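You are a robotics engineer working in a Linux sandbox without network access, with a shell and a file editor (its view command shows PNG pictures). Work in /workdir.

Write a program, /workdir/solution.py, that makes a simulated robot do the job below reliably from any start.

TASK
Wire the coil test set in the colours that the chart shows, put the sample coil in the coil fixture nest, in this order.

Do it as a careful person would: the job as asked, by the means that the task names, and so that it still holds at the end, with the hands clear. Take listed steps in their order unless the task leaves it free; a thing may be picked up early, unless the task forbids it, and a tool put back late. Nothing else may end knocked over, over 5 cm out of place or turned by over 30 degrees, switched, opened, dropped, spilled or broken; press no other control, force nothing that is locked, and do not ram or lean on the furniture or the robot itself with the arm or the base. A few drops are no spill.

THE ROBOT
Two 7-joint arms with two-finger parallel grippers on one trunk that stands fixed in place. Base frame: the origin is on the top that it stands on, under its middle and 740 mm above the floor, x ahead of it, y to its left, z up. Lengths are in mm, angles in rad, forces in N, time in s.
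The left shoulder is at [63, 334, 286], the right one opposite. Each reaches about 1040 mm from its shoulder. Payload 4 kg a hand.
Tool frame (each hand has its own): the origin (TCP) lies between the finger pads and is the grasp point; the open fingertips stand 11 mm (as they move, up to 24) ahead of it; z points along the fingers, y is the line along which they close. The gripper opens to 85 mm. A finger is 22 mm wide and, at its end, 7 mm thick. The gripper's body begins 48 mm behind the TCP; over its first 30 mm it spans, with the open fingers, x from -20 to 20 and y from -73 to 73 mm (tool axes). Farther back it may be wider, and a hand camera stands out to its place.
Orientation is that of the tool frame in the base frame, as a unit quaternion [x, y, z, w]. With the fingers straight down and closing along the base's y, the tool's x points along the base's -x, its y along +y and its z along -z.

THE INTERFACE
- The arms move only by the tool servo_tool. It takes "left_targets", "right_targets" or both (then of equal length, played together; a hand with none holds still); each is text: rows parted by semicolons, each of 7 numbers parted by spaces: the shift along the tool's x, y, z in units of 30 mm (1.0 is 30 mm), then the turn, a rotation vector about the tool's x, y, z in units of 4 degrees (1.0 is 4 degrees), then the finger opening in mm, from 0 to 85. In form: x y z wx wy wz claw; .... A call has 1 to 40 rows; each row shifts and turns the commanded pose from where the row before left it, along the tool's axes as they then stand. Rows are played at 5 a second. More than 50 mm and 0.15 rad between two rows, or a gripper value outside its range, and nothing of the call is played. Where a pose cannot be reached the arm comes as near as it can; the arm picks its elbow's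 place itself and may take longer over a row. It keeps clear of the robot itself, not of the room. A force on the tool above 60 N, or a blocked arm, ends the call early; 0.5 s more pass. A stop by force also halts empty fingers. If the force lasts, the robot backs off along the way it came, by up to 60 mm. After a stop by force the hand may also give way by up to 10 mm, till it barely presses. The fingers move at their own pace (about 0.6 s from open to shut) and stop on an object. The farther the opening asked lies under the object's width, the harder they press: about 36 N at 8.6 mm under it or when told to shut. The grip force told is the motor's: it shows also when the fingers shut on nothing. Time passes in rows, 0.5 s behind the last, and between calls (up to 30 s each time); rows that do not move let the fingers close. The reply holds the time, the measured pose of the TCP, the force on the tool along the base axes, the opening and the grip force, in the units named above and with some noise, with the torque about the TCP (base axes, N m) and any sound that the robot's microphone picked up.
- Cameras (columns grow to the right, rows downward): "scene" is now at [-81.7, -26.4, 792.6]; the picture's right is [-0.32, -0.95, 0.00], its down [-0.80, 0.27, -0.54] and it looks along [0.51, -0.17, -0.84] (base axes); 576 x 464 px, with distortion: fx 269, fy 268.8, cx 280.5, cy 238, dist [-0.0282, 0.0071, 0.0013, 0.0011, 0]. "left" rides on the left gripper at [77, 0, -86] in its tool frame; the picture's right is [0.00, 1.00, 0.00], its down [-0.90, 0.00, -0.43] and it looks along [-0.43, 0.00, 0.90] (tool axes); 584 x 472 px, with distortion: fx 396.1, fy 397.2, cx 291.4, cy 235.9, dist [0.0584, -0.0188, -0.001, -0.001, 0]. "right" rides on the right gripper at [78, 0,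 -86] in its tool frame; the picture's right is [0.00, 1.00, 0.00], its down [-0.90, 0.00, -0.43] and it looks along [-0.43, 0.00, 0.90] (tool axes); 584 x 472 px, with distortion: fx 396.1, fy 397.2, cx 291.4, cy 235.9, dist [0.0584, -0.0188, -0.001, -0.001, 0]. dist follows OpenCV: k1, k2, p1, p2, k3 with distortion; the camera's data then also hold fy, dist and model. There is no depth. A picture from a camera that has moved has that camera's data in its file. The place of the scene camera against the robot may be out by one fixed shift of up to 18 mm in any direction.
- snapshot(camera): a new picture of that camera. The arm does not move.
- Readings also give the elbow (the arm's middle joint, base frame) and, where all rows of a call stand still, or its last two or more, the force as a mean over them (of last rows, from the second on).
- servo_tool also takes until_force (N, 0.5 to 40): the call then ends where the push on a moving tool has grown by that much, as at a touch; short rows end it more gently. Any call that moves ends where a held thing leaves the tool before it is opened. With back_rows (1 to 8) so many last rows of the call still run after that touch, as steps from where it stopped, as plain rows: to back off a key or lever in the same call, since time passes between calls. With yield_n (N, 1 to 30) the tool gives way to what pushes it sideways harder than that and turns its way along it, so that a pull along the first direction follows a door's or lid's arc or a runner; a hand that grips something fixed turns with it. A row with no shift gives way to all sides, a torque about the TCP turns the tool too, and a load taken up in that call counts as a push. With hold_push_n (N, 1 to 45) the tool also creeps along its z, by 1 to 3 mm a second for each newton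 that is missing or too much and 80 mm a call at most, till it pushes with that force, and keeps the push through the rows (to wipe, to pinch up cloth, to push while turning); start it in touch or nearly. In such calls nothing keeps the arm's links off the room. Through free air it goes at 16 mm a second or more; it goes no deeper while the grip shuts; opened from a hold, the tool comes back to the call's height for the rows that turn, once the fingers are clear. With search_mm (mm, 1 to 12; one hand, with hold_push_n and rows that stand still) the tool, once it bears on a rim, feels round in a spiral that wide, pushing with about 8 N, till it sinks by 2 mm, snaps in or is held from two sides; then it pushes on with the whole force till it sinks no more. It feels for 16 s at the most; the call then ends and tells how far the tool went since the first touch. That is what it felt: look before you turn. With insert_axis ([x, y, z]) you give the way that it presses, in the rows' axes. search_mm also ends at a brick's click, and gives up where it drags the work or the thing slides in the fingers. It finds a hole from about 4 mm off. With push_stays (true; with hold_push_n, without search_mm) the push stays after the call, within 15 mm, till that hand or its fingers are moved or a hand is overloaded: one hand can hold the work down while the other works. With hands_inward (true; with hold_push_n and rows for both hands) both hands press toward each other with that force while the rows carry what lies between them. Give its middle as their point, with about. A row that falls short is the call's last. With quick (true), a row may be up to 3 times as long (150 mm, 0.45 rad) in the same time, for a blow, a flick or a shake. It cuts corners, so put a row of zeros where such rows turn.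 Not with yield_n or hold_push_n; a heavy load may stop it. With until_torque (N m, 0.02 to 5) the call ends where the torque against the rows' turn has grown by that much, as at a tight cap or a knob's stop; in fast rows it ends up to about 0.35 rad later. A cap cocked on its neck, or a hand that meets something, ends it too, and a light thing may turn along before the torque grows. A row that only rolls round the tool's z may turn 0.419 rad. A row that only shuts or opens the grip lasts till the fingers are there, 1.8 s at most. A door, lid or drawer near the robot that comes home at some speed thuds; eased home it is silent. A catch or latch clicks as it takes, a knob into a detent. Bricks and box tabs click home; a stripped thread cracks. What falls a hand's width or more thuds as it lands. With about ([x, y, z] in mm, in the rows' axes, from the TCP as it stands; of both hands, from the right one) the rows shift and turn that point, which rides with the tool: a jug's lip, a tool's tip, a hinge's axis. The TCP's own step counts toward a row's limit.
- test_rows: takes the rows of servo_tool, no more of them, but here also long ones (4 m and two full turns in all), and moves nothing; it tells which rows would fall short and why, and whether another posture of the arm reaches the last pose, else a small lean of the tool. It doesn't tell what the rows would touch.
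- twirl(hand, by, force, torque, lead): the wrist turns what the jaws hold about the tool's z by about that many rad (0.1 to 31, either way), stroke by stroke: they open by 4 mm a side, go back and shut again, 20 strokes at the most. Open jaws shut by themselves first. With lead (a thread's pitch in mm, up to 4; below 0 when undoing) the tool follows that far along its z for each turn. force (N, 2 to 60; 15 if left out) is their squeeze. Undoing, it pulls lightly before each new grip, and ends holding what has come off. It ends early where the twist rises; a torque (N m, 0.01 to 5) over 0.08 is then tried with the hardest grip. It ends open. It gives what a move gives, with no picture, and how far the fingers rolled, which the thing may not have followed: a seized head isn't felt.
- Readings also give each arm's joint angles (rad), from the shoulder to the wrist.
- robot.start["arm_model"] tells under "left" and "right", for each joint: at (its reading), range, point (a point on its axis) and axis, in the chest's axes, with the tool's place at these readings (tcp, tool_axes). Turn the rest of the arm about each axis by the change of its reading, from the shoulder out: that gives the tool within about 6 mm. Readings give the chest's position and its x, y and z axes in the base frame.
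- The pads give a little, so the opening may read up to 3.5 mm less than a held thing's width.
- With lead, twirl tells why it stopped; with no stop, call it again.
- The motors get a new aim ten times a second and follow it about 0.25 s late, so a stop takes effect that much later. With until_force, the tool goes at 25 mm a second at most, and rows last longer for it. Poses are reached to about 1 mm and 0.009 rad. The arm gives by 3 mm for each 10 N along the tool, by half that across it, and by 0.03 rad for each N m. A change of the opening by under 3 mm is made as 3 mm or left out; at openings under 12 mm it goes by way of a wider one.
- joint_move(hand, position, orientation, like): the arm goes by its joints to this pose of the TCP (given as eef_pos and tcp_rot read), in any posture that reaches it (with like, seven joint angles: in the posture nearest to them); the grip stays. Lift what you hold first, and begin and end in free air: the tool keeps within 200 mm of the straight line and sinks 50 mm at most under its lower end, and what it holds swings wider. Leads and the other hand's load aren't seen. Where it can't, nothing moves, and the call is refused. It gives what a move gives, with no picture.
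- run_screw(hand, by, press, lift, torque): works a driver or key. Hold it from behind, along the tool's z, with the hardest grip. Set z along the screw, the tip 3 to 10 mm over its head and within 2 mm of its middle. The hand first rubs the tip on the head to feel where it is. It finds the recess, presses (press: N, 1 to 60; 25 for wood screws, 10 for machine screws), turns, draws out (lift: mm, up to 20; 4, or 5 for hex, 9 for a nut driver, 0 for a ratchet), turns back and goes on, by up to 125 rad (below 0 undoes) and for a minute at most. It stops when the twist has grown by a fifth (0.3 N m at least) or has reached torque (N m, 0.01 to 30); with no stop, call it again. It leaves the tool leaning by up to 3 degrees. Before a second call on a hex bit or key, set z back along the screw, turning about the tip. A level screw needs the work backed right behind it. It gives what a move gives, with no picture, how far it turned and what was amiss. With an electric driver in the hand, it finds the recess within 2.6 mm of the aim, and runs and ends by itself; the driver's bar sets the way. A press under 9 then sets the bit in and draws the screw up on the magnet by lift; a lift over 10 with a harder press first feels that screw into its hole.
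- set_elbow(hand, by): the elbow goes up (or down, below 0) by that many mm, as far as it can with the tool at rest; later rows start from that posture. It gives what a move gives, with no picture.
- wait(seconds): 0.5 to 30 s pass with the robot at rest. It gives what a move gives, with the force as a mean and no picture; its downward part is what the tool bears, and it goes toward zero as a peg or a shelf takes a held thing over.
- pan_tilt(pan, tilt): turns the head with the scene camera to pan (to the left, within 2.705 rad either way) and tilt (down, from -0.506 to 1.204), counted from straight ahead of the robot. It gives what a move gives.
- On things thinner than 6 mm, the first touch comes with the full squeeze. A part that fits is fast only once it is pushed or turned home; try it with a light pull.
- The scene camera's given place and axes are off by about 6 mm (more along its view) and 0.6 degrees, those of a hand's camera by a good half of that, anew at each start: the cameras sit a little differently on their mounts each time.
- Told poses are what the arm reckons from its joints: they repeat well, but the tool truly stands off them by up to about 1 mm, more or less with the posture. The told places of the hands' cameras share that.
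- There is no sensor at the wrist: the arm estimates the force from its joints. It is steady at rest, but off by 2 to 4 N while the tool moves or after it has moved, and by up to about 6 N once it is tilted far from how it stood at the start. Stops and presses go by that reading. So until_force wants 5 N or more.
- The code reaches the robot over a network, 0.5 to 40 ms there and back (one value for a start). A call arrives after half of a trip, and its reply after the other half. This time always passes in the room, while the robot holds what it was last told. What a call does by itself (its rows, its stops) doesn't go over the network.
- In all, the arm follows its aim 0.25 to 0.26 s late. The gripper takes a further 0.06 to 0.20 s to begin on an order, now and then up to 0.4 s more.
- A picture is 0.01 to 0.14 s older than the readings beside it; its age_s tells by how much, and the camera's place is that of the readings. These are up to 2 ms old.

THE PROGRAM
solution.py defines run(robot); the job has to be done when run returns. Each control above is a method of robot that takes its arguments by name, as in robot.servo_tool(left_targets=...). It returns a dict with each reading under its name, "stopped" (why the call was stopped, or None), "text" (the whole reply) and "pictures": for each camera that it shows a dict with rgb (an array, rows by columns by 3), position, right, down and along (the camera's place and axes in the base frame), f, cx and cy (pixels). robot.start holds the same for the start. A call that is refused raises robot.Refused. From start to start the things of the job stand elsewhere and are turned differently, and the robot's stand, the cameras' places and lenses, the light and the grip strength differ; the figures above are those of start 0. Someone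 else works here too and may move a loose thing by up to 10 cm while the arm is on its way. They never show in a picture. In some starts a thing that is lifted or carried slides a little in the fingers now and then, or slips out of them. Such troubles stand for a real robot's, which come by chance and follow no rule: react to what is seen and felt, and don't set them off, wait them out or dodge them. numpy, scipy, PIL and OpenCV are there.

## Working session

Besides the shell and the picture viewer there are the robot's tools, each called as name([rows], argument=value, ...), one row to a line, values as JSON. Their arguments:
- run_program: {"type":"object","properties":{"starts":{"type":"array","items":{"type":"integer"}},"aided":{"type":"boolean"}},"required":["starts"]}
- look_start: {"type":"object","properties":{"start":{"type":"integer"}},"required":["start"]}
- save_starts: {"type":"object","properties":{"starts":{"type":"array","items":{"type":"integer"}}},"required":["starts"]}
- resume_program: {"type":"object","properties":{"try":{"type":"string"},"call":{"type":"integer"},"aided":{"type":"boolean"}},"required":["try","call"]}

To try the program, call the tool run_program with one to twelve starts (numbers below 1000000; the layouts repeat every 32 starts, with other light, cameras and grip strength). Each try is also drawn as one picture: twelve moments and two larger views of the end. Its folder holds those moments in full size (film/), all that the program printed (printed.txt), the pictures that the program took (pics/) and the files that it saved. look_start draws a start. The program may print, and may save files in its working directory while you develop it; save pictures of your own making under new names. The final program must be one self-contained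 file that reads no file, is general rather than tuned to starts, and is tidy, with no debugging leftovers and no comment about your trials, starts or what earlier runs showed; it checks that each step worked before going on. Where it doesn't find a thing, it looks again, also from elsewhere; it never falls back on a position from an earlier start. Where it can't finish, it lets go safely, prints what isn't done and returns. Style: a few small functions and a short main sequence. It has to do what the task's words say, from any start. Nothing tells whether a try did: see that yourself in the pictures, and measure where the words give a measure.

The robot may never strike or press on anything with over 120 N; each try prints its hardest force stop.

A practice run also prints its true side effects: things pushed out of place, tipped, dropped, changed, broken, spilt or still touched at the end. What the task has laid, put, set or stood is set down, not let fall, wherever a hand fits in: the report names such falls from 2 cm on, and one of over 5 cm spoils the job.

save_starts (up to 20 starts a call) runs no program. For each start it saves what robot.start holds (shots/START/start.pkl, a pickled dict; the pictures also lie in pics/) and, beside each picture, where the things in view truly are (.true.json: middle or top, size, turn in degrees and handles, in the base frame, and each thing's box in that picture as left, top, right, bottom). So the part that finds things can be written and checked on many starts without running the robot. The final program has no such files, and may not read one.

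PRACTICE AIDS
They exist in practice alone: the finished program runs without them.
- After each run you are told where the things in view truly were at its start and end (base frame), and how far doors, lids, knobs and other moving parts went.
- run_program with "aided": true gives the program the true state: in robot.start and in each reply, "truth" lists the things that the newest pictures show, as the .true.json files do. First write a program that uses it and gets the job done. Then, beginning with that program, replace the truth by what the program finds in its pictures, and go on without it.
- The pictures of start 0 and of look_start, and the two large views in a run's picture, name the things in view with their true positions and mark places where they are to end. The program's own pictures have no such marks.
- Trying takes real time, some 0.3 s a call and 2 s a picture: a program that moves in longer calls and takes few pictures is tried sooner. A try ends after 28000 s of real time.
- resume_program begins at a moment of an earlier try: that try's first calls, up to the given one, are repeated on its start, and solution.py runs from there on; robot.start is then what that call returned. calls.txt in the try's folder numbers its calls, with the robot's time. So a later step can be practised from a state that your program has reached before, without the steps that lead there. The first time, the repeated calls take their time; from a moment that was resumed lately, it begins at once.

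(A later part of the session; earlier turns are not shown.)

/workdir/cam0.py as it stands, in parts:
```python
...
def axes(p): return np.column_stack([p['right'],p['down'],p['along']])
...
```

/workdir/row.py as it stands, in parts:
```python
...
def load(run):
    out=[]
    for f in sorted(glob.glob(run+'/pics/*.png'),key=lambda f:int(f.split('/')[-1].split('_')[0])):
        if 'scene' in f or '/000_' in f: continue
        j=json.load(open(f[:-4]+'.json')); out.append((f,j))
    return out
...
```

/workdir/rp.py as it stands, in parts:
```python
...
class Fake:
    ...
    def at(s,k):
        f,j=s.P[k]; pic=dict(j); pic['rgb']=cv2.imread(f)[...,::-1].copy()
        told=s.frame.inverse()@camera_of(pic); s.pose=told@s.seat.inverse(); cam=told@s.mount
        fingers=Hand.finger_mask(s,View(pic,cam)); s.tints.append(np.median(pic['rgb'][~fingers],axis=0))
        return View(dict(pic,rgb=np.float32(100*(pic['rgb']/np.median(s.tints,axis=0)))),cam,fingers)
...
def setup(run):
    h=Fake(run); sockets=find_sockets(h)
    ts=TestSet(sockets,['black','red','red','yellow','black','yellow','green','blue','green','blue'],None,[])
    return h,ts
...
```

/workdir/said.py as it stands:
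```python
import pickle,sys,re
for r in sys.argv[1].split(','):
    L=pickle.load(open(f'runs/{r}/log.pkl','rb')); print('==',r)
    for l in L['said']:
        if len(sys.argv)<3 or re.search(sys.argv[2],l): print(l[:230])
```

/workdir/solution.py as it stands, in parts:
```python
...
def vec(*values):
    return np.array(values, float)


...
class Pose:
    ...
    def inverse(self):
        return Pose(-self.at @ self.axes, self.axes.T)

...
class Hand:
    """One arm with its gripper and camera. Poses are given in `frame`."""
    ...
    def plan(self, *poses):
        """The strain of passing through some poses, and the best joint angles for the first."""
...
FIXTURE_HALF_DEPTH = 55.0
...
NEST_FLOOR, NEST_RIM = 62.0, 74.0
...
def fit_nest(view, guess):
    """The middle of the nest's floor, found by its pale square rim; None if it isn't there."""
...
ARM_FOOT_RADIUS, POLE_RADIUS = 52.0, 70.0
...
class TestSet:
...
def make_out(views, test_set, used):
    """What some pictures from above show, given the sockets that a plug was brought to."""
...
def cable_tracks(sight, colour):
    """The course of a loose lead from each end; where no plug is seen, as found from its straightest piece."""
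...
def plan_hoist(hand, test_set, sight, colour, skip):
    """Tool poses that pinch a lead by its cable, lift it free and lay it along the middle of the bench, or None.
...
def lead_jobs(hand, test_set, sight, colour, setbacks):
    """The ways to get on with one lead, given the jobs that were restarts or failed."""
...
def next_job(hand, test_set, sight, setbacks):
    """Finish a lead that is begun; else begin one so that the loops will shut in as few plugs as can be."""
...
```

```bash
cd /workdir; cmp solution.py final_031.py && echo same; ls runs/031_start1012 runs/031_start1012/film; ls runs/031_start1012/pics/*.png | wc -l; cut -c1-200 runs/031_start1012/calls.txt | sed -n 1,12p
```

```text
same
runs/031_start1012:
calls.txt
film
film.png
pics
printed.txt
solution.py

runs/031_start1012/film:
00_0s.png
01_32s.png
02_56s.png
03_152s.png
04_194s.png
05_266s.png
06_370s.png
07_459s.png
08_579s.png
09_820s.png
10_1019s.png
11_1232s.png
122
1 1.4 s servo_tool
2 4.6 s joint_move
3 9.5 s joint_move
4 9.5 s snapshot
5 11.4 s servo_tool
6 11.4 s snapshot
7 13.9 s servo_tool
8 13.9 s snapshot
9 17.5 s joint_move
10 17.5 s snapshot
11 20.1 s servo_tool
12 20.2 s snapshot
```

View /workdir/runs/031_start1012/film.png

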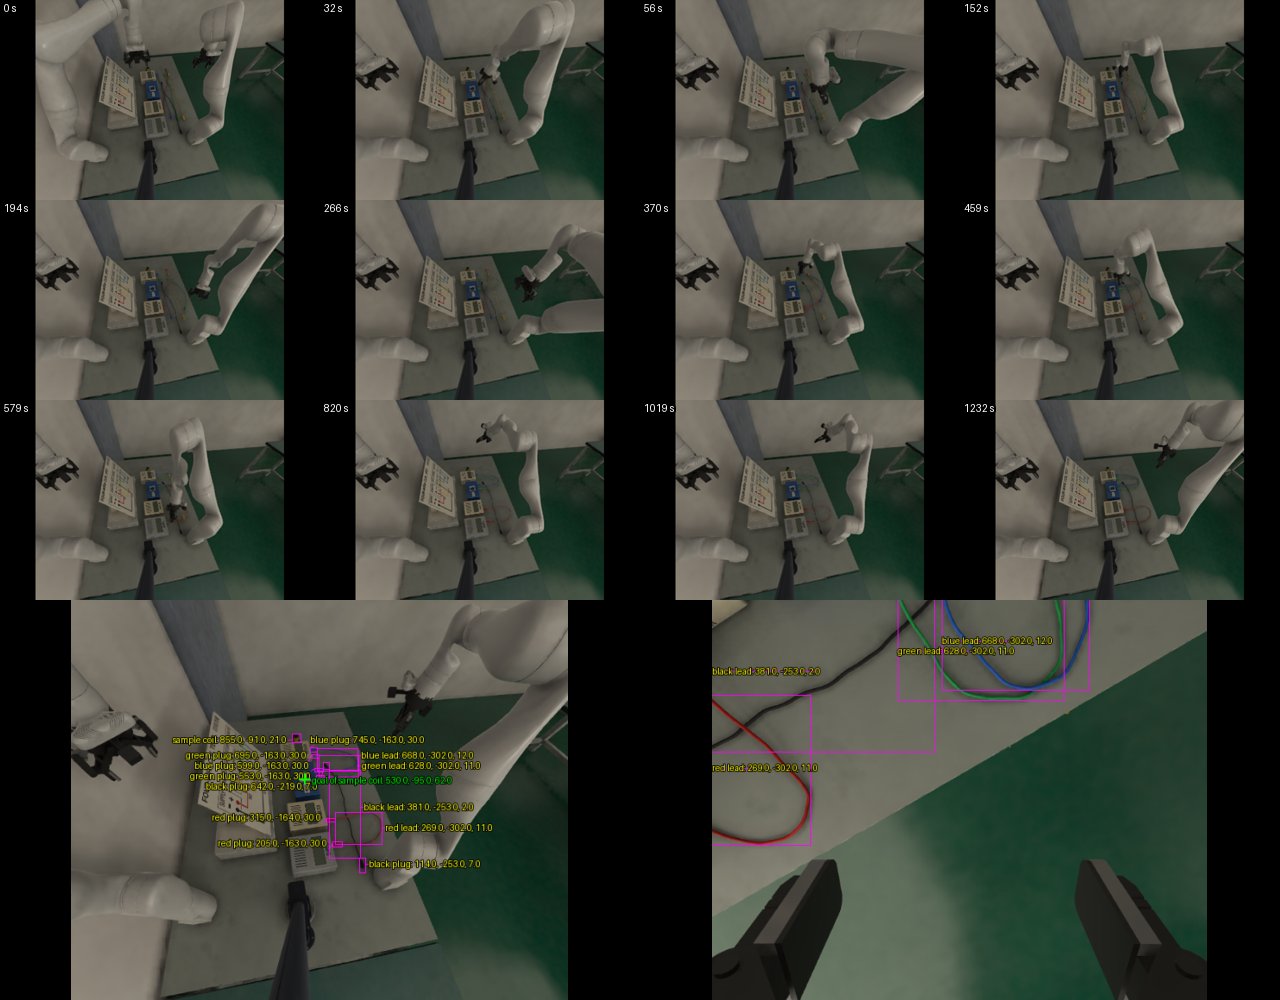

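```bash
cd /workdir; awk '$2>440 && $2<720' runs/031_start1012/calls.txt | cut -c1-120 | tr '\n' ';' ; echo; ls runs/031_start1012/pics/*.png | sed 's/.*\///' | tr '\n' ' '; cat runs/031_start1012/pics/050_right.json; cat mont.py; cat mkresume.py; cat dev/run.py dev/log.py
```

```text
139 451.2 s servo_tool;140 454.8 s servo_tool;141 455.9 s servo_tool;142 457.0 s servo_tool;143 458.2 s servo_tool;144 459.3 s servo_tool;145 460.5 s servo_tool;146 461.6 s servo_tool;147 462.7 s servo_tool;148 464.9 s servo_tool;149 466.2 s servo_tool;150 467.4 s servo_tool;151 472.7 s joint_move;152 472.8 s snapshot;153 477.0 s joint_move;154 477.1 s snapshot;155 484.2 s joint_move;156 484.2 s snapshot;157 493.3 s servo_tool;158 493.3 s snapshot;159 495.9 s servo_tool;160 495.9 s snapshot;161 501.3 s servo_tool;162 511.7 s joint_move;163 513.3 s servo_tool;164 514.6 s servo_tool;165 515.8 s servo_tool;166 517.7 s servo_tool;167 518.9 s servo_tool;168 549.4 s servo_tool;169 579.1 s servo_tool;170 583.4 s servo_tool;171 584.5 s servo_tool;172 585.6 s servo_tool;173 586.8 s servo_tool;174 587.9 s servo_tool;175 589.7 s servo_tool;176 591.8 s servo_tool;177 593.1 s servo_tool;178 594.5 s servo_tool;179 597.8 s joint_move;180 597.9 s snapshot;181 600.4 s servo_tool;182 600.5 s snapshot;183 606.5 s joint_move;184 606.5 s snapshot;185 613.8 s joint_move;186 615.1 s servo_tool;187 615.1 s snapshot;188 617.0 s servo_tool;189 617.0 s snapshot;190 622.7 s servo_tool;191 633.4 s joint_move;192 634.7 s servo_tool;193 636.0 s servo_tool;194 637.2 s servo_tool;195 639.1 s servo_tool;196 640.3 s servo_tool;197 642.8 s servo_tool;198 656.9 s servo_tool;199 662.8 s servo_tool;200 664.0 s servo_tool;201 665.1 s servo_tool;202 666.2 s servo_tool;203 667.4 s servo_tool;204 668.3 s servo_tool;205 670.5 s servo_tool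;206 671.8 s servo_tool;207 674.0 s servo_tool;208 674.0 s snapshot;209 676.6 s servo_tool;210 676.6 s snapshot;211 682.9 s joint_move;212 682.9 s snapshot;213 694.3 s joint_move;214 695.9 s servo_tool;215 697.2 s servo_tool;216 698.3 s servo_tool;217 700.3 s servo_tool;218 701.5 s servo_tool;
000_left.png 000_right.png 000_scene.png 005_right.png 007_right.png 009_right.png 012_right.png 014_right.png 019_right.png 024_right.png 026_right.png 032_right.png 036_right.png 038_right.png 042_right.png 044_right.png 047_right.png 050_right.png 052_right.png 080_right.png 083_right.png 085_right.png 088_right.png 090_right.png 114_right.png 116_right.png 119_right.png 121_right.png 123_right.png 150_right.png 152_right.png 154_right.png 157_right.png 159_right.png 182_right.png 184_right.png 187_right.png 189_right.png 191_right.png 214_right.png 216_right.png 218_right.png 222_right.png 224_right.png 244_right.png 246_right.png 248_right.png 264_right.png 267_right.png 269_right.png 272_right.png 274_right.png 278_right.png 280_right.png 282_right.png 285_right.png 287_right.png 289_right.png 291_right.png 293_right.png 295_right.png 297_right.png 301_right.png 303_right.png 305_right.png 307_right.png 309_right.png 311_right.png 313_right.png 316_right.png 318_right.png 320_right.png 323_right.png 325_right.png 327_right.png 329_right.png 331_right.png 333_right.png 336_right.png 338_right.png 340_right.png 342_right.png 345_right.png 347_right.png 349_right.png 351_right.png 353_right.png 356_right.png 358_right.png 360_right.png 362_right.png 364_right.png 367_right.png 369_right.png 371_right.png 373_right.png 375_right.png 378_right.png 380_right.png 382_right.png 384_right.png 386_right.png 389_right.png 391_right.png 393_right.png 395_right.png 397_right.png 400_right.png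 402_right.png 404_right.png 406_right.png 408_right.png 411_right.png 413_right.png 415_right.png 417_right.png 419_right.png 422_right.png 424_right.png 426_right.png 428_right.png 430_right.png {"position": [755.2, -208.5, 205.7], "right": [0.5016, -0.8651, 0.0008], "down": [-0.8056, -0.4669, 0.3649], "along": [-0.3152, -0.1837, -0.931], "f": 396.1, "cx": 291.4, "cy": 235.9, "fy": 397.2, "dist": [0.0584, -0.0188, -0.001, -0.001, 0], "model": "radial", "age_s": 0.028}import sys,cv2,numpy as np
def mont(files,out,cols=3,scale=1.0,labels=True):
    ims=[]
    for f in files:
        im=cv2.imread(f) if isinstance(f,str) else f
        if scale!=1: im=cv2.resize(im,None,fx=scale,fy=scale,interpolation=cv2.INTER_CUBIC if scale>1 else cv2.INTER_AREA)
        if labels and isinstance(f,str): cv2.putText(im,'/'.join(f.split('/')[-3:]).replace('pics/',''),(4,14),0,0.45,(0,255,255),1)
        ims.append(im)
    H=max(i.shape[0] for i in ims);W=max(i.shape[1] for i in ims)
    rows=(len(ims)+cols-1)//cols
    o=np.zeros((rows*H,cols*W,3),np.uint8)
    for k,i in enumerate(ims):
        o[k//cols*H:k//cols*H+i.shape[0],k%cols*W:k%cols*W+i.shape[1]]=i
    cv2.imwrite(out,o)
if __name__=='__main__':
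    mont(sys.argv[4:],sys.argv[1],int(sys.argv[2]),float(sys.argv[3]))
"""mkresume.py RUN BODY: writes dev/state.py, which runs BODY with the hand and test set of a logged run"""
from dv import *
import base64
L=rlog(sys.argv[1]); v=rview(L,len(L['views'])-1)
mount=(v.frame.inverse()@camera_of(v.picture)).inverse()@v.camera
st={k:x for k,x in L['start'].items() if k!='truth'}; st['pictures']={c:{k:(np.asarray(x).tolist()) for k,x in p.items() if k!='rgb'} for c,p in st['pictures'].items()}
blob=base64.b64encode(pickle.dumps(dict(start=st,frame=(v.frame.at,v.frame.axes),mount=(mount.at,mount.axes),side=v.d['side'],set=L['extra']['set']))).decode()
open('dev/state.py','w').write('''

def run(robot):
    import base64
    S = pickle.loads(base64.b64decode("%s"))
    class R:
        start = S['start']
        def __getattr__(self, name): return getattr(robot, name)
    hand = Hand(R(), S['side'], Pose(*S['frame'])); hand.mount = Pose(*S['mount'])
    hand.reading = robot.wait(seconds=0.5); hand.aim = hand.pose
    test_set = TestSet(**S['set']); say("set", test_set)
    try:
        %s
    except Unfinished as reason:
        print("Not done:", reason)
''' % (blob, sys.argv[2].replace(';','\n        ')))


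LOG['said'] = []
def tag(name): LOG['tag'] = name
def say(*items):
    out = []
    for it in items:
        if isinstance(it, Hand):
            r = it.reading; text = r['text']
            out.append('[t%d #%d w%.1f F%s %s %s]' % (r['clock'], len(LOG['calls']), it.width, np.round(it.read('force')).astype(int).tolist(), (r['stopped'] or '')[:70], text[text.find('heard'):][:20].split('\n')[0] if 'heard' in text else ''))
        elif isinstance(it, Plug): out.append('%s%s h%d r%d s%.2f' % (it.colour, it.at, np.degrees(it.heading), np.degrees(it.rise), it.score))
        elif isinstance(it, Grasp):
            out.append('cost %.1f' % it.cost + ('' if it.tool is None else ' z%.1f open%d zaxis%s held%s' % (it.tool.at[2], it.opening, np.round(it.tool.axes[:, 2] * 100).astype(int), it.held.at)))
        elif isinstance(it, Sight):
            out.append('loose ' + ' '.join('%s(%d,%d)' % (p.colour[:3], *p.at[:2]) for p in it.loose) + ' | in ' + ''.join(str(k) for k in sorted(it.plugged)) + ' | coil %s' % it.coil)
        elif isinstance(it, TestSet): LOG['extra']['set'] = dict(it.__dict__); out.append('%s' % it.nest)
        elif isinstance(it, float): out.append('%.2f' % it)
        else: out.append(str(it))
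    LOG['said'].append('v%d ' % len(LOG['views']) + ' '.join(out))
run = logged(run)


# ---- dev: log of all views
import pickle, traceback
np.set_printoptions(suppress=True, precision=1, linewidth=170)
LOG = dict(views=[], tag='', extra={})
_look = Hand.look
def _logged_look(self):
    view = _look(self)
    LOG['views'].append(dict(at=view.camera.at, axes=view.camera.axes, hidden=np.packbits(view.hidden), tag=LOG['tag'], tint=np.median(self.tints, axis=0), side=self.side,
        frame=(self.frame.at, self.frame.axes), pose=(self.pose.at, self.pose.axes), width=self.width, clock=self.reading['clock'],
        truth=LOG.get('truth'), picture={k: v for k, v in view.picture.items() if k != 'rgb'}))
    return view
Hand.look = _logged_look
class Spy:
    def __init__(self, robot):
        self._robot = robot; LOG['calls'] = []; LOG['start'] = {k: v for k, v in robot.start.items()}
    def __getattr__(self, name):
        item = getattr(self._robot, name)
        if name in ('start', 'Refused'): return item
        def call(**kw):
            try:
                reply = item(**kw)
            except self._robot.Refused as e:
                LOG['calls'].append((name, kw, str(e))); raise
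            if name == 'snapshot': LOG['truth'] = reply.get('truth')
            slim = dict(reply); slim['pictures'] = {c: {k: v for k, v in p.items() if k != 'rgb'} for c, p in (reply.get('pictures') or {}).items()}
            LOG['calls'].append((name, kw, slim))
            return reply
        return call
def logged(main):
    def run(robot):
        try:
            main(Spy(robot))
        except Exception:
            print(traceback.format_exc()[-900:])
        pickle.dump(LOG, open('log.pkl', 'wb'))
    return run
```

```bash
cd /workdir; P=runs/031_start1012/pics; python3 mont.py v/a.png 4 0.75 $P/{150,152,154,157,159,182,184,187,189,191,214,216}_right.png
```

```text
(no output)
```

View /workdir/v/a.png

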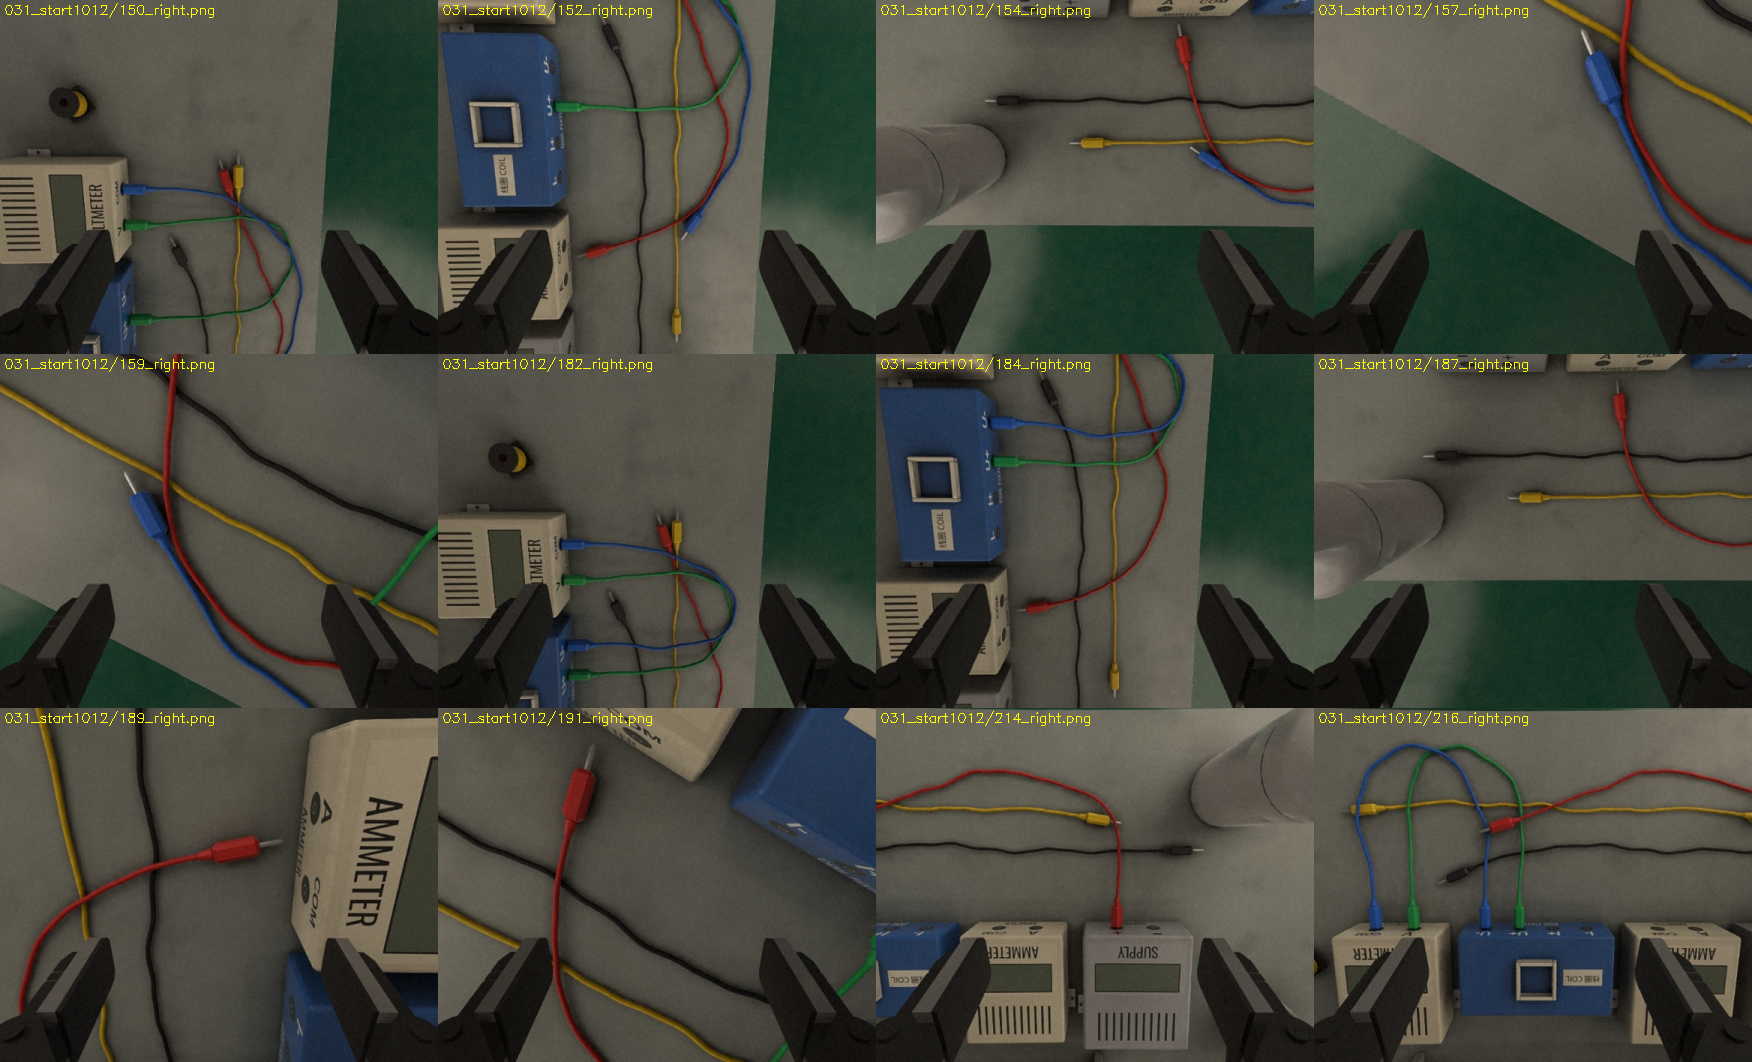

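```bash
cd /workdir; P=runs/031_start1012/pics; python3 mont.py v/a.png 4 0.75 $P/{218,222,224,244,246,248,264,267,269,272,274,278}_right.png; grep -c snapshot runs/031_start1012/calls.txt; grep snapshot runs/031_start1012/calls.txt | awk '{printf "%s@%d ",$1,$2}'; echo; ls $P/*.png | sed 's/.*\///;s/_.*//' | tail -n +4 | head -60 | tr '\n' ' '
```

```text
119
4@9 6@11 8@13 10@17 12@20 16@26 20@33 22@35 26@43 29@48 31@52 34@56 36@59 38@65 40@77 42@79 64@177 66@181 68@189 70@194 72@196 93@254 95@258 97@265 99@276 101@278 123@396 125@400 127@407 129@412 131@414 152@472 154@477 156@484 158@493 160@495 180@597 182@600 184@606 187@615 189@617 208@674 210@676 212@682 226@769 228@772 230@778 233@790 235@791 239@800 241@805 243@812 245@820 247@825 249@836 251@841 253@853 255@856 257@858 260@870 262@872 264@878 266@883 268@889 270@898 272@903 274@913 276@915 278@918 281@930 283@932 285@938 287@943 289@949 291@958 293@964 295@974 297@977 299@979 302@990 304@993 306@999 308@1004 310@1010 312@1018 314@1024 316@1034 318@1037 320@1039 323@1051 325@1053 327@1059 329@1064 331@1070 333@1078 335@1084 337@1094 339@1097 341@1099 344@1111 346@1113 348@1119 350@1124 352@1130 354@1139 356@1144 358@1157 360@1160 362@1162 365@1178 367@1180 369@1186 371@1192 373@1198 375@1209 377@1214 379@1227 381@1229 383@1232 
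005 007 009 012 014 019 024 026 032 036 038 042 044 047 050 052 080 083 085 088 090 114 116 119 121 123 150 152 154 157 159 182 184 187 189 191 214 216 218 222 224 244 246 248 264 267 269 272 274 278 280 282 285 287 289 291 293 295 297 301 
```

View /workdir/v/a.png

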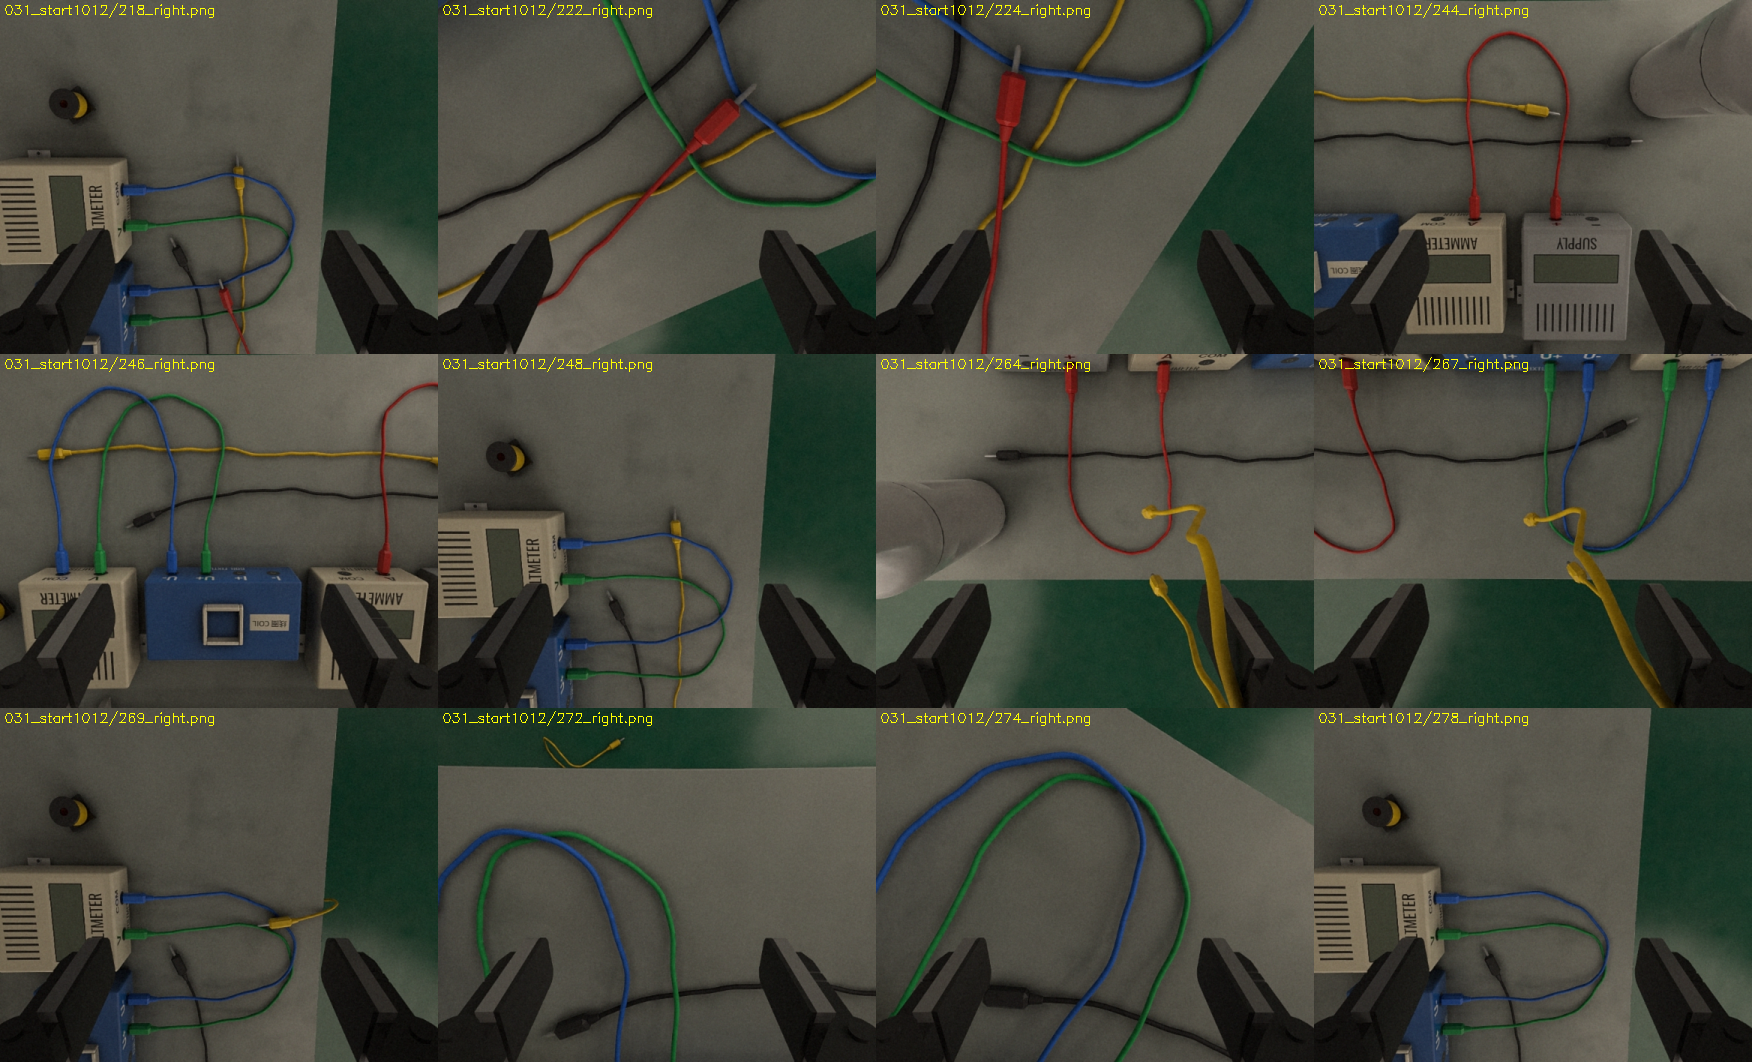

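```bash
cd /workdir; sed -n 210,232p runs/031_start1012/calls.txt; P=runs/031_start1012/pics; python3 mont.py v/a.png 2 1.5 $P/{264,267}_right.png; for k in 264 267 269; do cat $P/${k}_right.json | cut -c1-170; echo; done; grep -l hoist runs/0{22,23,24,29}*/printed.txt; cat seq.py sd.sh; cat dv.py
```

```text
210 676.6 s snapshot
211 682.9 s joint_move
212 682.9 s snapshot
213 694.3 s joint_move
214 695.9 s servo_tool
215 697.2 s servo_tool
216 698.3 s servo_tool
217 700.3 s servo_tool
218 701.5 s servo_tool
219 731.3 s servo_tool
220 757.3 s servo_tool
221 758.9 s servo_tool
222 761.0 s servo_tool
223 762.4 s servo_tool
224 763.7 s servo_tool
225 769.4 s joint_move
226 769.4 s snapshot
227 772.0 s servo_tool
228 772.0 s snapshot
229 778.0 s joint_move
230 778.1 s snapshot
231 788.6 s joint_move
232 790.0 s servo_tool
{"position": [233.9, -280.8, 420.0], "right": [1.0, -0.0007, -0.0013], "down": [-0.0004, -0.9833, 0.1823], "along": [-0.0014, -0.1823, -0.9833], "f": 396.1, "cx": 291.4, 

{"position": [534.2, -281.7, 419.6], "right": [1.0, 0.0042, -0.0014], "down": [0.0044, -0.9832, 0.1826], "along": [-0.0006, -0.1826, -0.9832], "f": 396.1, "cx": 291.4, "c

{"position": [833.3, -280.6, 419.5], "right": [0.0016, -1.0, -0.0012], "down": [-0.9838, -0.0018, 0.1794], "along": [-0.1794, 0.0009, -0.9838], "f": 396.1, "cx": 291.4, "

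import pickle,glob,re,sys
from solution import *
for run in sorted(glob.glob('runs/%s_*'%sys.argv[1])):
    L=pickle.load(open(run+'/log.pkl','rb')); out=[]
    for l in L['said']:
        m=re.match(r'v(\d+) job (\d) (\S+)',l)
        if m: out.append('%s'%m[2]+('[R v%s]'%m[1] if 'RESTART' in l else '')); v=m[1]
        for key,c in (('threaded True','t'),('not seen','N'),('no grip','G'),('carried False','!'),('laid','L'),('caught','C'),('hoist','H'),('rake','K'),('unplugged','U'),(' again','A'),('press False','p')):
            if key in l and out: out[-1]+=c+(v if c in 'NG!LC' else '')
        m=re.match(r'v\d+ grasp .* cost (\S+)',l)
        if m and float(m[1])>3: out[-1]+='(%s)'%m[1]
        if re.match(r'v\d+ hang .* None',l): out[-1]+='nohang'
    print(run[9:],' '.join(out)[:200], '|', len(L['views']))
#!/bin/bash
# sd.sh RUN REGEX [width]
python3 said.py $1 "$2" | sed 's/stopped in row [0-9]* (\(right\|left\) hand)://; s/it sank and bears again, or is held fr[o]*/sank/; s/the force on the tool changed by as mu[ch]*/FORCE/; s/array//g; s/\([0-9]\)\.[0-9]\?\([] ,]\)/\1\2/g; s/  */ /g; s/\[t[0-9]* /[/; s/ 6\]/]/; s/ r0 / /; s/ | coil.*//; s/survey loose/S/; s/(\[/[/g; s/\])/]/g' | cut -c1-${3:-150}
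import pickle,glob,json,sys,time
from solution import *
from mont import mont
np.set_printoptions(suppress=True,precision=1,linewidth=170)
def rlog(run):
    run='runs/'+run
    L=pickle.load(open(run+'/log.pkl','rb'))
    fs=sorted((f for f in glob.glob(run+'/pics/*.png') if '/000_' not in f and 'scene' not in f), key=lambda f:int(f.split('/')[-1].split('_')[0]))
    L['files']=fs; L['run']=run
    return L
def rview(L,k):
    d=L['views'][k]; pic=dict(d['picture']); pic['rgb']=cv2.imread(L['files'][k])[...,::-1].copy()
    h,w=pic['rgb'].shape[:2]
    if 'tint' not in d:
        if 'tints' not in L: L['tints']=[np.median(cv2.imread(L['files'][j])[...,::-1].reshape(-1,3)[np.unpackbits(L['views'][j]['hidden'])[:h*w]==0],axis=0) for j in range(min(17,len(L['views'])))]
        d['tint']=np.median(L['tints'][:k+1],axis=0)
    pic['rgb']=np.float32(100*(pic['rgb']/d['tint']))
    v=View(pic,Pose(d['at'],d['axes']),np.unpackbits(d['hidden'])[:h*w].reshape(h,w)>0); v.d=d; v.tag=d['tag']; v.k=k
    v.frame=Pose(*d['frame']); v.pose=Pose(*d['pose']); return v
def views(L,tag=''):
    return [rview(L,k) for k,d in enumerate(L['views']) if d['tag'].startswith(tag)]
def truths(v,name):
    out=[]
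    for t in v.d['truth'] or []:
        if name in t['name']:
            h=np.radians(t.get('yaw',0)+90)-heading_of(v.frame.axes[:,0]); at=v.frame.inverse()(vec(*t.get('centre',t.get('top'))))
            out.append((t['name'],at-(3*level(h) if 'plug' in t['name'] else 0),h))
    return out
def show(v,mask=False):
    im=np.uint8(np.clip(v.rgb[...,::-1],0,255)).copy()
    if mask and v.hidden is not None: cv2.drawContours(im,cv2.findContours(v.hidden.astype(np.uint8),0,1)[0],-1,(255,0,255),1)
    return im
PAL={'red':(0,0,255),'yellow':(0,255,255),'green':(0,255,0),'blue':(255,60,0),'black':(255,0,255)}
class _R:
    def __init__(s,L): s.start=L['start']
def setup(L):
    v=rview(L,len(L['views'])-1); return Hand(_R(L),v.d['side'],v.frame),TestSet(**L['extra']['set'])
def group(L,end):
    """the views with one tag that end just before index `end`"""
    k=end-1
    while k>0 and L['views'][k-1]['tag']==L['views'][end-1]['tag'] and L['views'][k]['clock']-L['views'][k-1]['clock']<14: k-=1
    return [rview(L,j) for j in range(k,end)]
def heat(R): return cv2.applyColorMap(np.uint8(np.sqrt(np.clip(R.heights/66,0,1))*255),cv2.COLORMAP_BONE)
def px(p): return np.int32(BENCH.cells(p)[::-1]).T.copy()
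```

View /workdir/v/a.png

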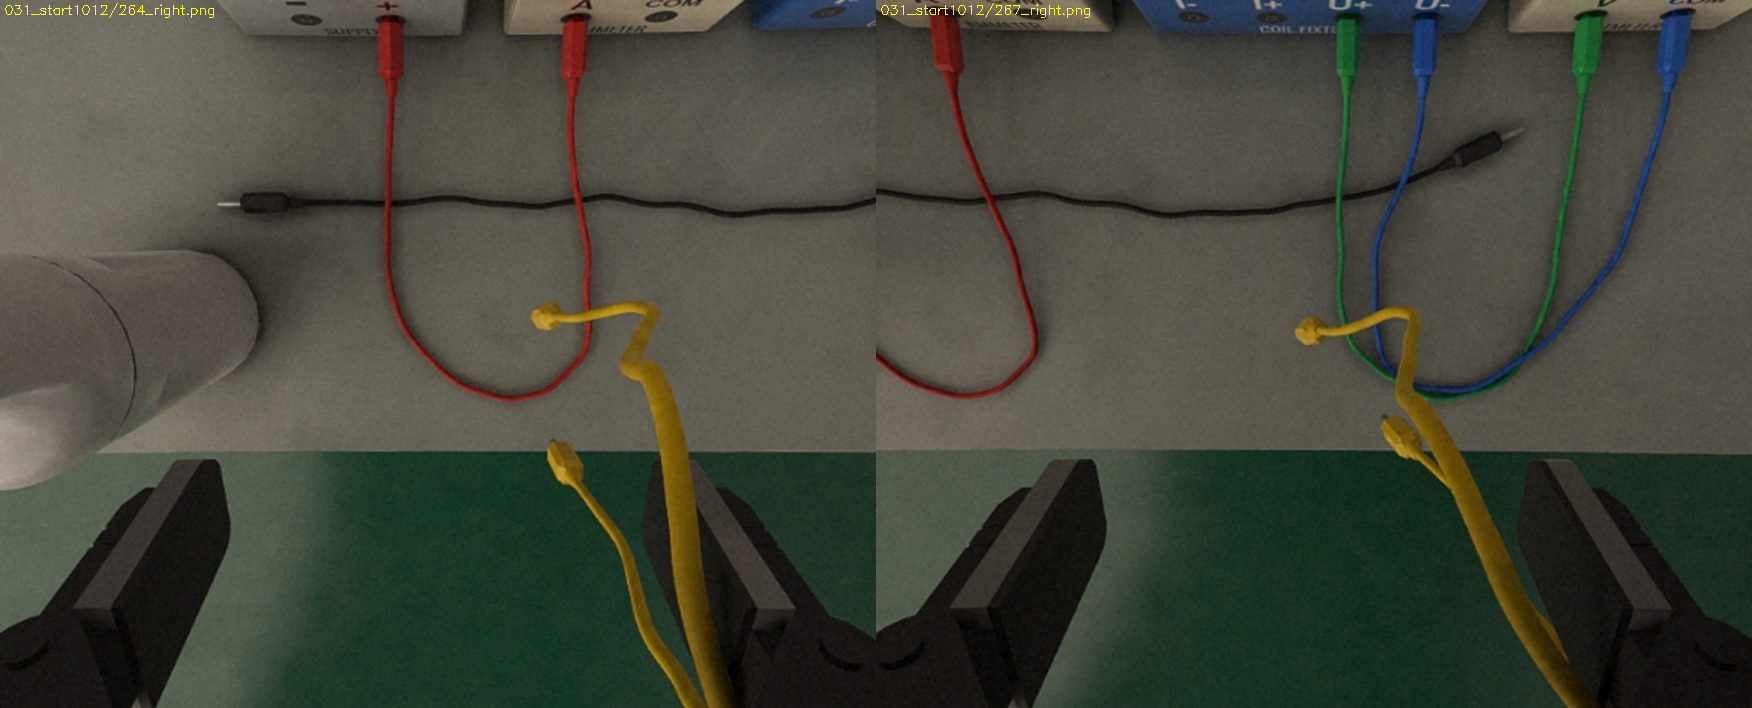

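save_starts(starts=[1012])

```text
shots/1012: start.pkl, pics/000_scene.true.json, pics/000_right.true.json, pics/000_left.true.json
```

```bash
cd /workdir; ./build.sh dev/log.py dev/run.py; cat build.sh; grep -n "def hoist" -B1 -A12 src/g_wire.py; for r in 022 023 024 029; do python3 seq.py $r | grep H; done
```

```text
#!/bin/bash
# build.sh [devfile...]: concatenates the sources and optional dev hooks into solution.py
cd /workdir; cat src/*.py "$@" > solution.py; python3 -m py_compile solution.py
207-
208:def hoist(hand, tool, path, descent):
209-    """Pinch a cable, lift its lead free and lay it down again."""
210-    say("hoist", tool.at, path[3].at, descent[-1].at)
211-    if pinch(hand, tool, CABLE_OPENING, CABLE_WIDTHS):
212-        if not (hang_free(hand, path) and hand.move(*descent, until_force=9)):
213-            hand.move(hand.aim.at_height(descent[-1].at[2]), until_force=9)
214-        let_go(hand, CABLE_OPENING)
215-
216-
217-def rake(hand, start, end):
218-    """Make a stroke over the bench with the shut fingers."""
219-    say("rake", start.at, end.at)
220-    if come_down(hand, start, SHUT):
start106 9A 7A 8A 8[R v29]UA 6[R v32]UA 8[R v35]UA 6A 3A 5tA 0A 4tA 1(4.6) 1tC68L68 1[R v73]HC73 2[R v76]HC76 1tA 2tA | 102
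start111 0A 4A 8A 6tA 9[R v34]K 7[R v37]HC37 9[R v40]H 3A 5tA 9tA 7tA 1A 2tA | 91
start112 9A 7A 8A 6A 5A 3A 1A 1[R v49]UA 2[R v52]UA 1tA 0[R v60]H 4[R v63]H 0(4.6)tA 4tA | 89
start122 9A 7A 8[R v24]H 8A 6A 5A 3A 0A 4tA 1A 2tA | 80
start124 5 3(3.4)A 9A 7tA 8A 6A 1A 2tA 0[R v54]HC54 0L57 4[R v62]H 0[R v65]H 0tL68 0tL73 4[R v78]H 0G81t 0G86t 0[R v91]K 0(5.2)tA 4tA | 117
start98 9L17 8[R v24]K 8A 6A 9A 7A 3A 5tA 0A 4tL78 4tA 1A 1[R v95]UL95 2[R v100]H 1tA 2tA | 130
start136 3A 5A 0A 4tA 8A 6tA 9C46L46 9[R v51]H 9G54t 9tA 7G64t 7tp 7[R v74]UA 9tA 1A 2tA | 104
start137 8A 6A 3A 5tA 9(inf) 9[R v39]K 9A 7tA 1A 2tA 0(inf) 0[R v67]H 4[R v70]K 0tC73L73 0(3.5)tL85 0[R v90]H 0tA 4tA | 115
start138 9A 7A 8A 6A 3A 5G39t 3[R v51]UA 5tp 5A 0A 4tA 1(3.1)G81 1[R v86]H 1tnohangA 2(inf)t 2(inf)t 2[R v104]UA 1tA | 124
start141 9L14 8A 6A 9A 7A 3A 5t 0A 4(inf)t 4tL59 0[R v64]UL64 1A 2tA 0(inf) 0(inf) 4[R v87]H 0tA 4tA | 112
start501 9A 7A 8A 6A 3(inf) 3[R v46]H 3nohangA 5(4.6)G54t 5(4.6)G66t 5[R v78]UA 3G88 3G100 3G112 3[R v124]UA 5(4.0)tA 0A 4tL158 4tL163 0[R v168]UA 4tL171 4tL178 4tL185 4[R v190] 4tL193 4tL198 4tL205 0[R v210]U | 307
start553 8A 6 3A 5tA 9(inf) 9[R v39]K 9A 7tA 1A 2tA 0(inf) 0[R v67]H 0L70 4[R v75]H 0(inf) 0(inf) 0(4.3)tA 4tA | 110
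start564 8A 6A 9A 7A 5A 3A 1A 2tA 0(inf) 0[R v59]H 0(inf) 0(inf) 4[R v72]HC72 0(inf) 0(inf) 0(inf)t 0[R v97]H 0G100t 0(inf)t 0G124t 0(inf)t 4[R v141]H 0G144t 0tL149AG149G149 0tA 4G164t 4G176t 4G188t 0[R v200]G | 281
start569 9A 7A 3A 5tA 8A 6tA 0A 4tA 1tC54L54 1[R v59]HG59 1tA 2G67t 2tA | 90
```

```bash
cd /workdir; cat > h1.py <<'E'
from rp import *
import solution
run='runs/031_start1012'
h,ts0=setup(run)
start=pickle.load(open('shots/1012/start.pkl','rb'))
class R: pass
R.start=start
hand=Hand(R,h.side,h.frame); hand.mount=h.mount
idx={int(f.split('/')[-1][:3]):k for k,(f,j) in enumerate(h.P)}
for k in range(h.k,idx[244]): h.at(k)
nest=fit_nest(h.at(idx[36]),vec(ts0.sockets[4:8, 0].mean(), FIXTURE_HALF_DEPTH, NEST_FLOOR)); print(nest)
foot,pole=hand.frame.inverse()([hand.foot,np.zeros(3)])
ts=TestSet(ts0.sockets,ts0.colours,nest,[(foot, ARM_FOOT_RADIUS), (pole, POLE_RADIUS)])
views=[h.at(idx[n]) for n in (244,246,248)]
sight=make_out(views,ts,{1,2,6,7,8,9})
print([(p.colour,p.at) for p in sight.loose],sight.plugged.keys())
st={k:x for k,x in start.items() if k!='truth'}; st['pictures']={c:{k:(np.asarray(x).tolist()) for k,x in p.items() if k!='rgb'} for c,p in st['pictures'].items()}
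pickle.dump(dict(start=st,frame=(h.frame.at,h.frame.axes),mount=(h.mount.at,h.mount.axes),side=h.side,set=dict(ts.__dict__)),open('v/s1012.pkl','wb'))
if __name__=='__main__':
    for c in ('yellow','black'): print(c,[(round(j.cost,1),j.socket,j.restart) for j in lead_jobs(hand,ts,sight,c,[])])
    job=next_job(hand,ts,sight,[]); print(job)
    tool,path,descent=plan_hoist(hand,ts,sight,'yellow',0)
    for p in [tool,*path,*descent]: print(p.at,'x',p.axes[:,0].round(2)*100,'y',p.axes[:,1].round(2)*100,'z',p.axes[:,2].round(2)*100, hand.plan(p)[0].round(2))
    for t in cable_tracks(sight,'yellow'): print(len(t),t[0],t[-1])
E
python3 h1.py
```

```text
[-4.4 54.5 62. ]
[('black', array([-415.5, -103.5,    6.5])), ('black', array([106. , -70.5,   6.5])), ('yellow', array([-302. , -145.5,    6.5])), ('yellow', array([ 221. , -157.5,    6.5]))] dict_keys([1, 2, 6, 7, 8, 9])
yellow [(3.5, 3, True), (3.0, 3, False), (3.0, 3, False)]
black [(3.5, 0, True), (3.0, 0, False), (np.float64(1.7), 0, False)]
Job(cost=3.5, colour='yellow', plug=None, socket=3, restart=True)Traceback (most recent call last):
  File "/workdir/h1.py", line 23, in <module>
    for p in [tool,*path,*descent]: print(p.at,'x',p.axes[:,0].round(2)*100,'y',p.axes[:,1].round(2)*100,'z',p.axes[:,2].round(2)*100, hand.plan(p)[0].round(2))
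                                                                                                                                       ^^^^^^^^^^^^^^^^^^^^^
AttributeError: 'float' object has no attribute 'round'
```

```bash
cd /workdir; sed -i 's/hand.plan(p)\[0\].round(2)/round(hand.plan(p)[0],2)/' h1.py; python3 h1.py
```

```text
[-4.4 54.5 62. ]
[('black', array([-415.5, -103.5,    6.5])), ('black', array([106. , -70.5,   6.5])), ('yellow', array([-302. , -145.5,    6.5])), ('yellow', array([ 221. , -157.5,    6.5]))] dict_keys([1, 2, 6, 7, 8, 9])
yellow [(3.5, 3, True), (3.0, 3, False), (3.0, 3, False)]
black [(3.5, 0, True), (3.0, 0, False), (np.float64(1.7), 0, False)]
Job(cost=3.5, colour='yellow', plug=None, socket=3, restart=True)
[ -27.4 -162.3   24.5] x [ 97. -26.   0.] y [-26. -97.   0.] z [   0.    0. -100.] 0.0
[ -27.4 -162.3   88. ] x [ 97. -26.   0.] y [-26. -97.   0.] z [   0.    0. -100.] 0.0
[ -83.5 -173.3  261.1] x [ 94. -25.  23.] y [-26. -97.   0.] z [ 22.  -6. -97.] 0.0
[-139.7 -184.2  434.1] x [ 86. -23.  45.] y [-26. -97.   0.] z [ 43. -12. -89.] 0.0
[-195.8 -195.2  607.2] x [ 74. -20.  64.] y [-26. -97.   0.] z [ 62. -17. -77.] 0.33
[-229.2 -178.7  607.2] x [76.  7. 64.] y [   9. -100.   -0.] z [ 64.   6. -77.] 1.0
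[-262.5 -162.3  607.2] x [69. 32. 64.] y [ 42. -91.   0.] z [ 58.  27. -77.] 1.24
[-295.8 -145.8  607.2] x [54. 54. 64.] y [ 71. -71.  -0.] z [ 45.  45. -77.] 1.83
[ -50. -160.   88.] x [100.   0.   0.] y [  -0. -100.    0.] z [   0.    0. -100.] 0.0
[ -50.  -160.    34.5] x [100.   0.   0.] y [  -0. -100.    0.] z [   0.    0. -100.] 0.0
6 [-302.  -145.5    0. ] [-326.6 -141.2    0. ]
105 [ 221.  -157.5    0. ] [-295.6 -145.7    0. ]
```

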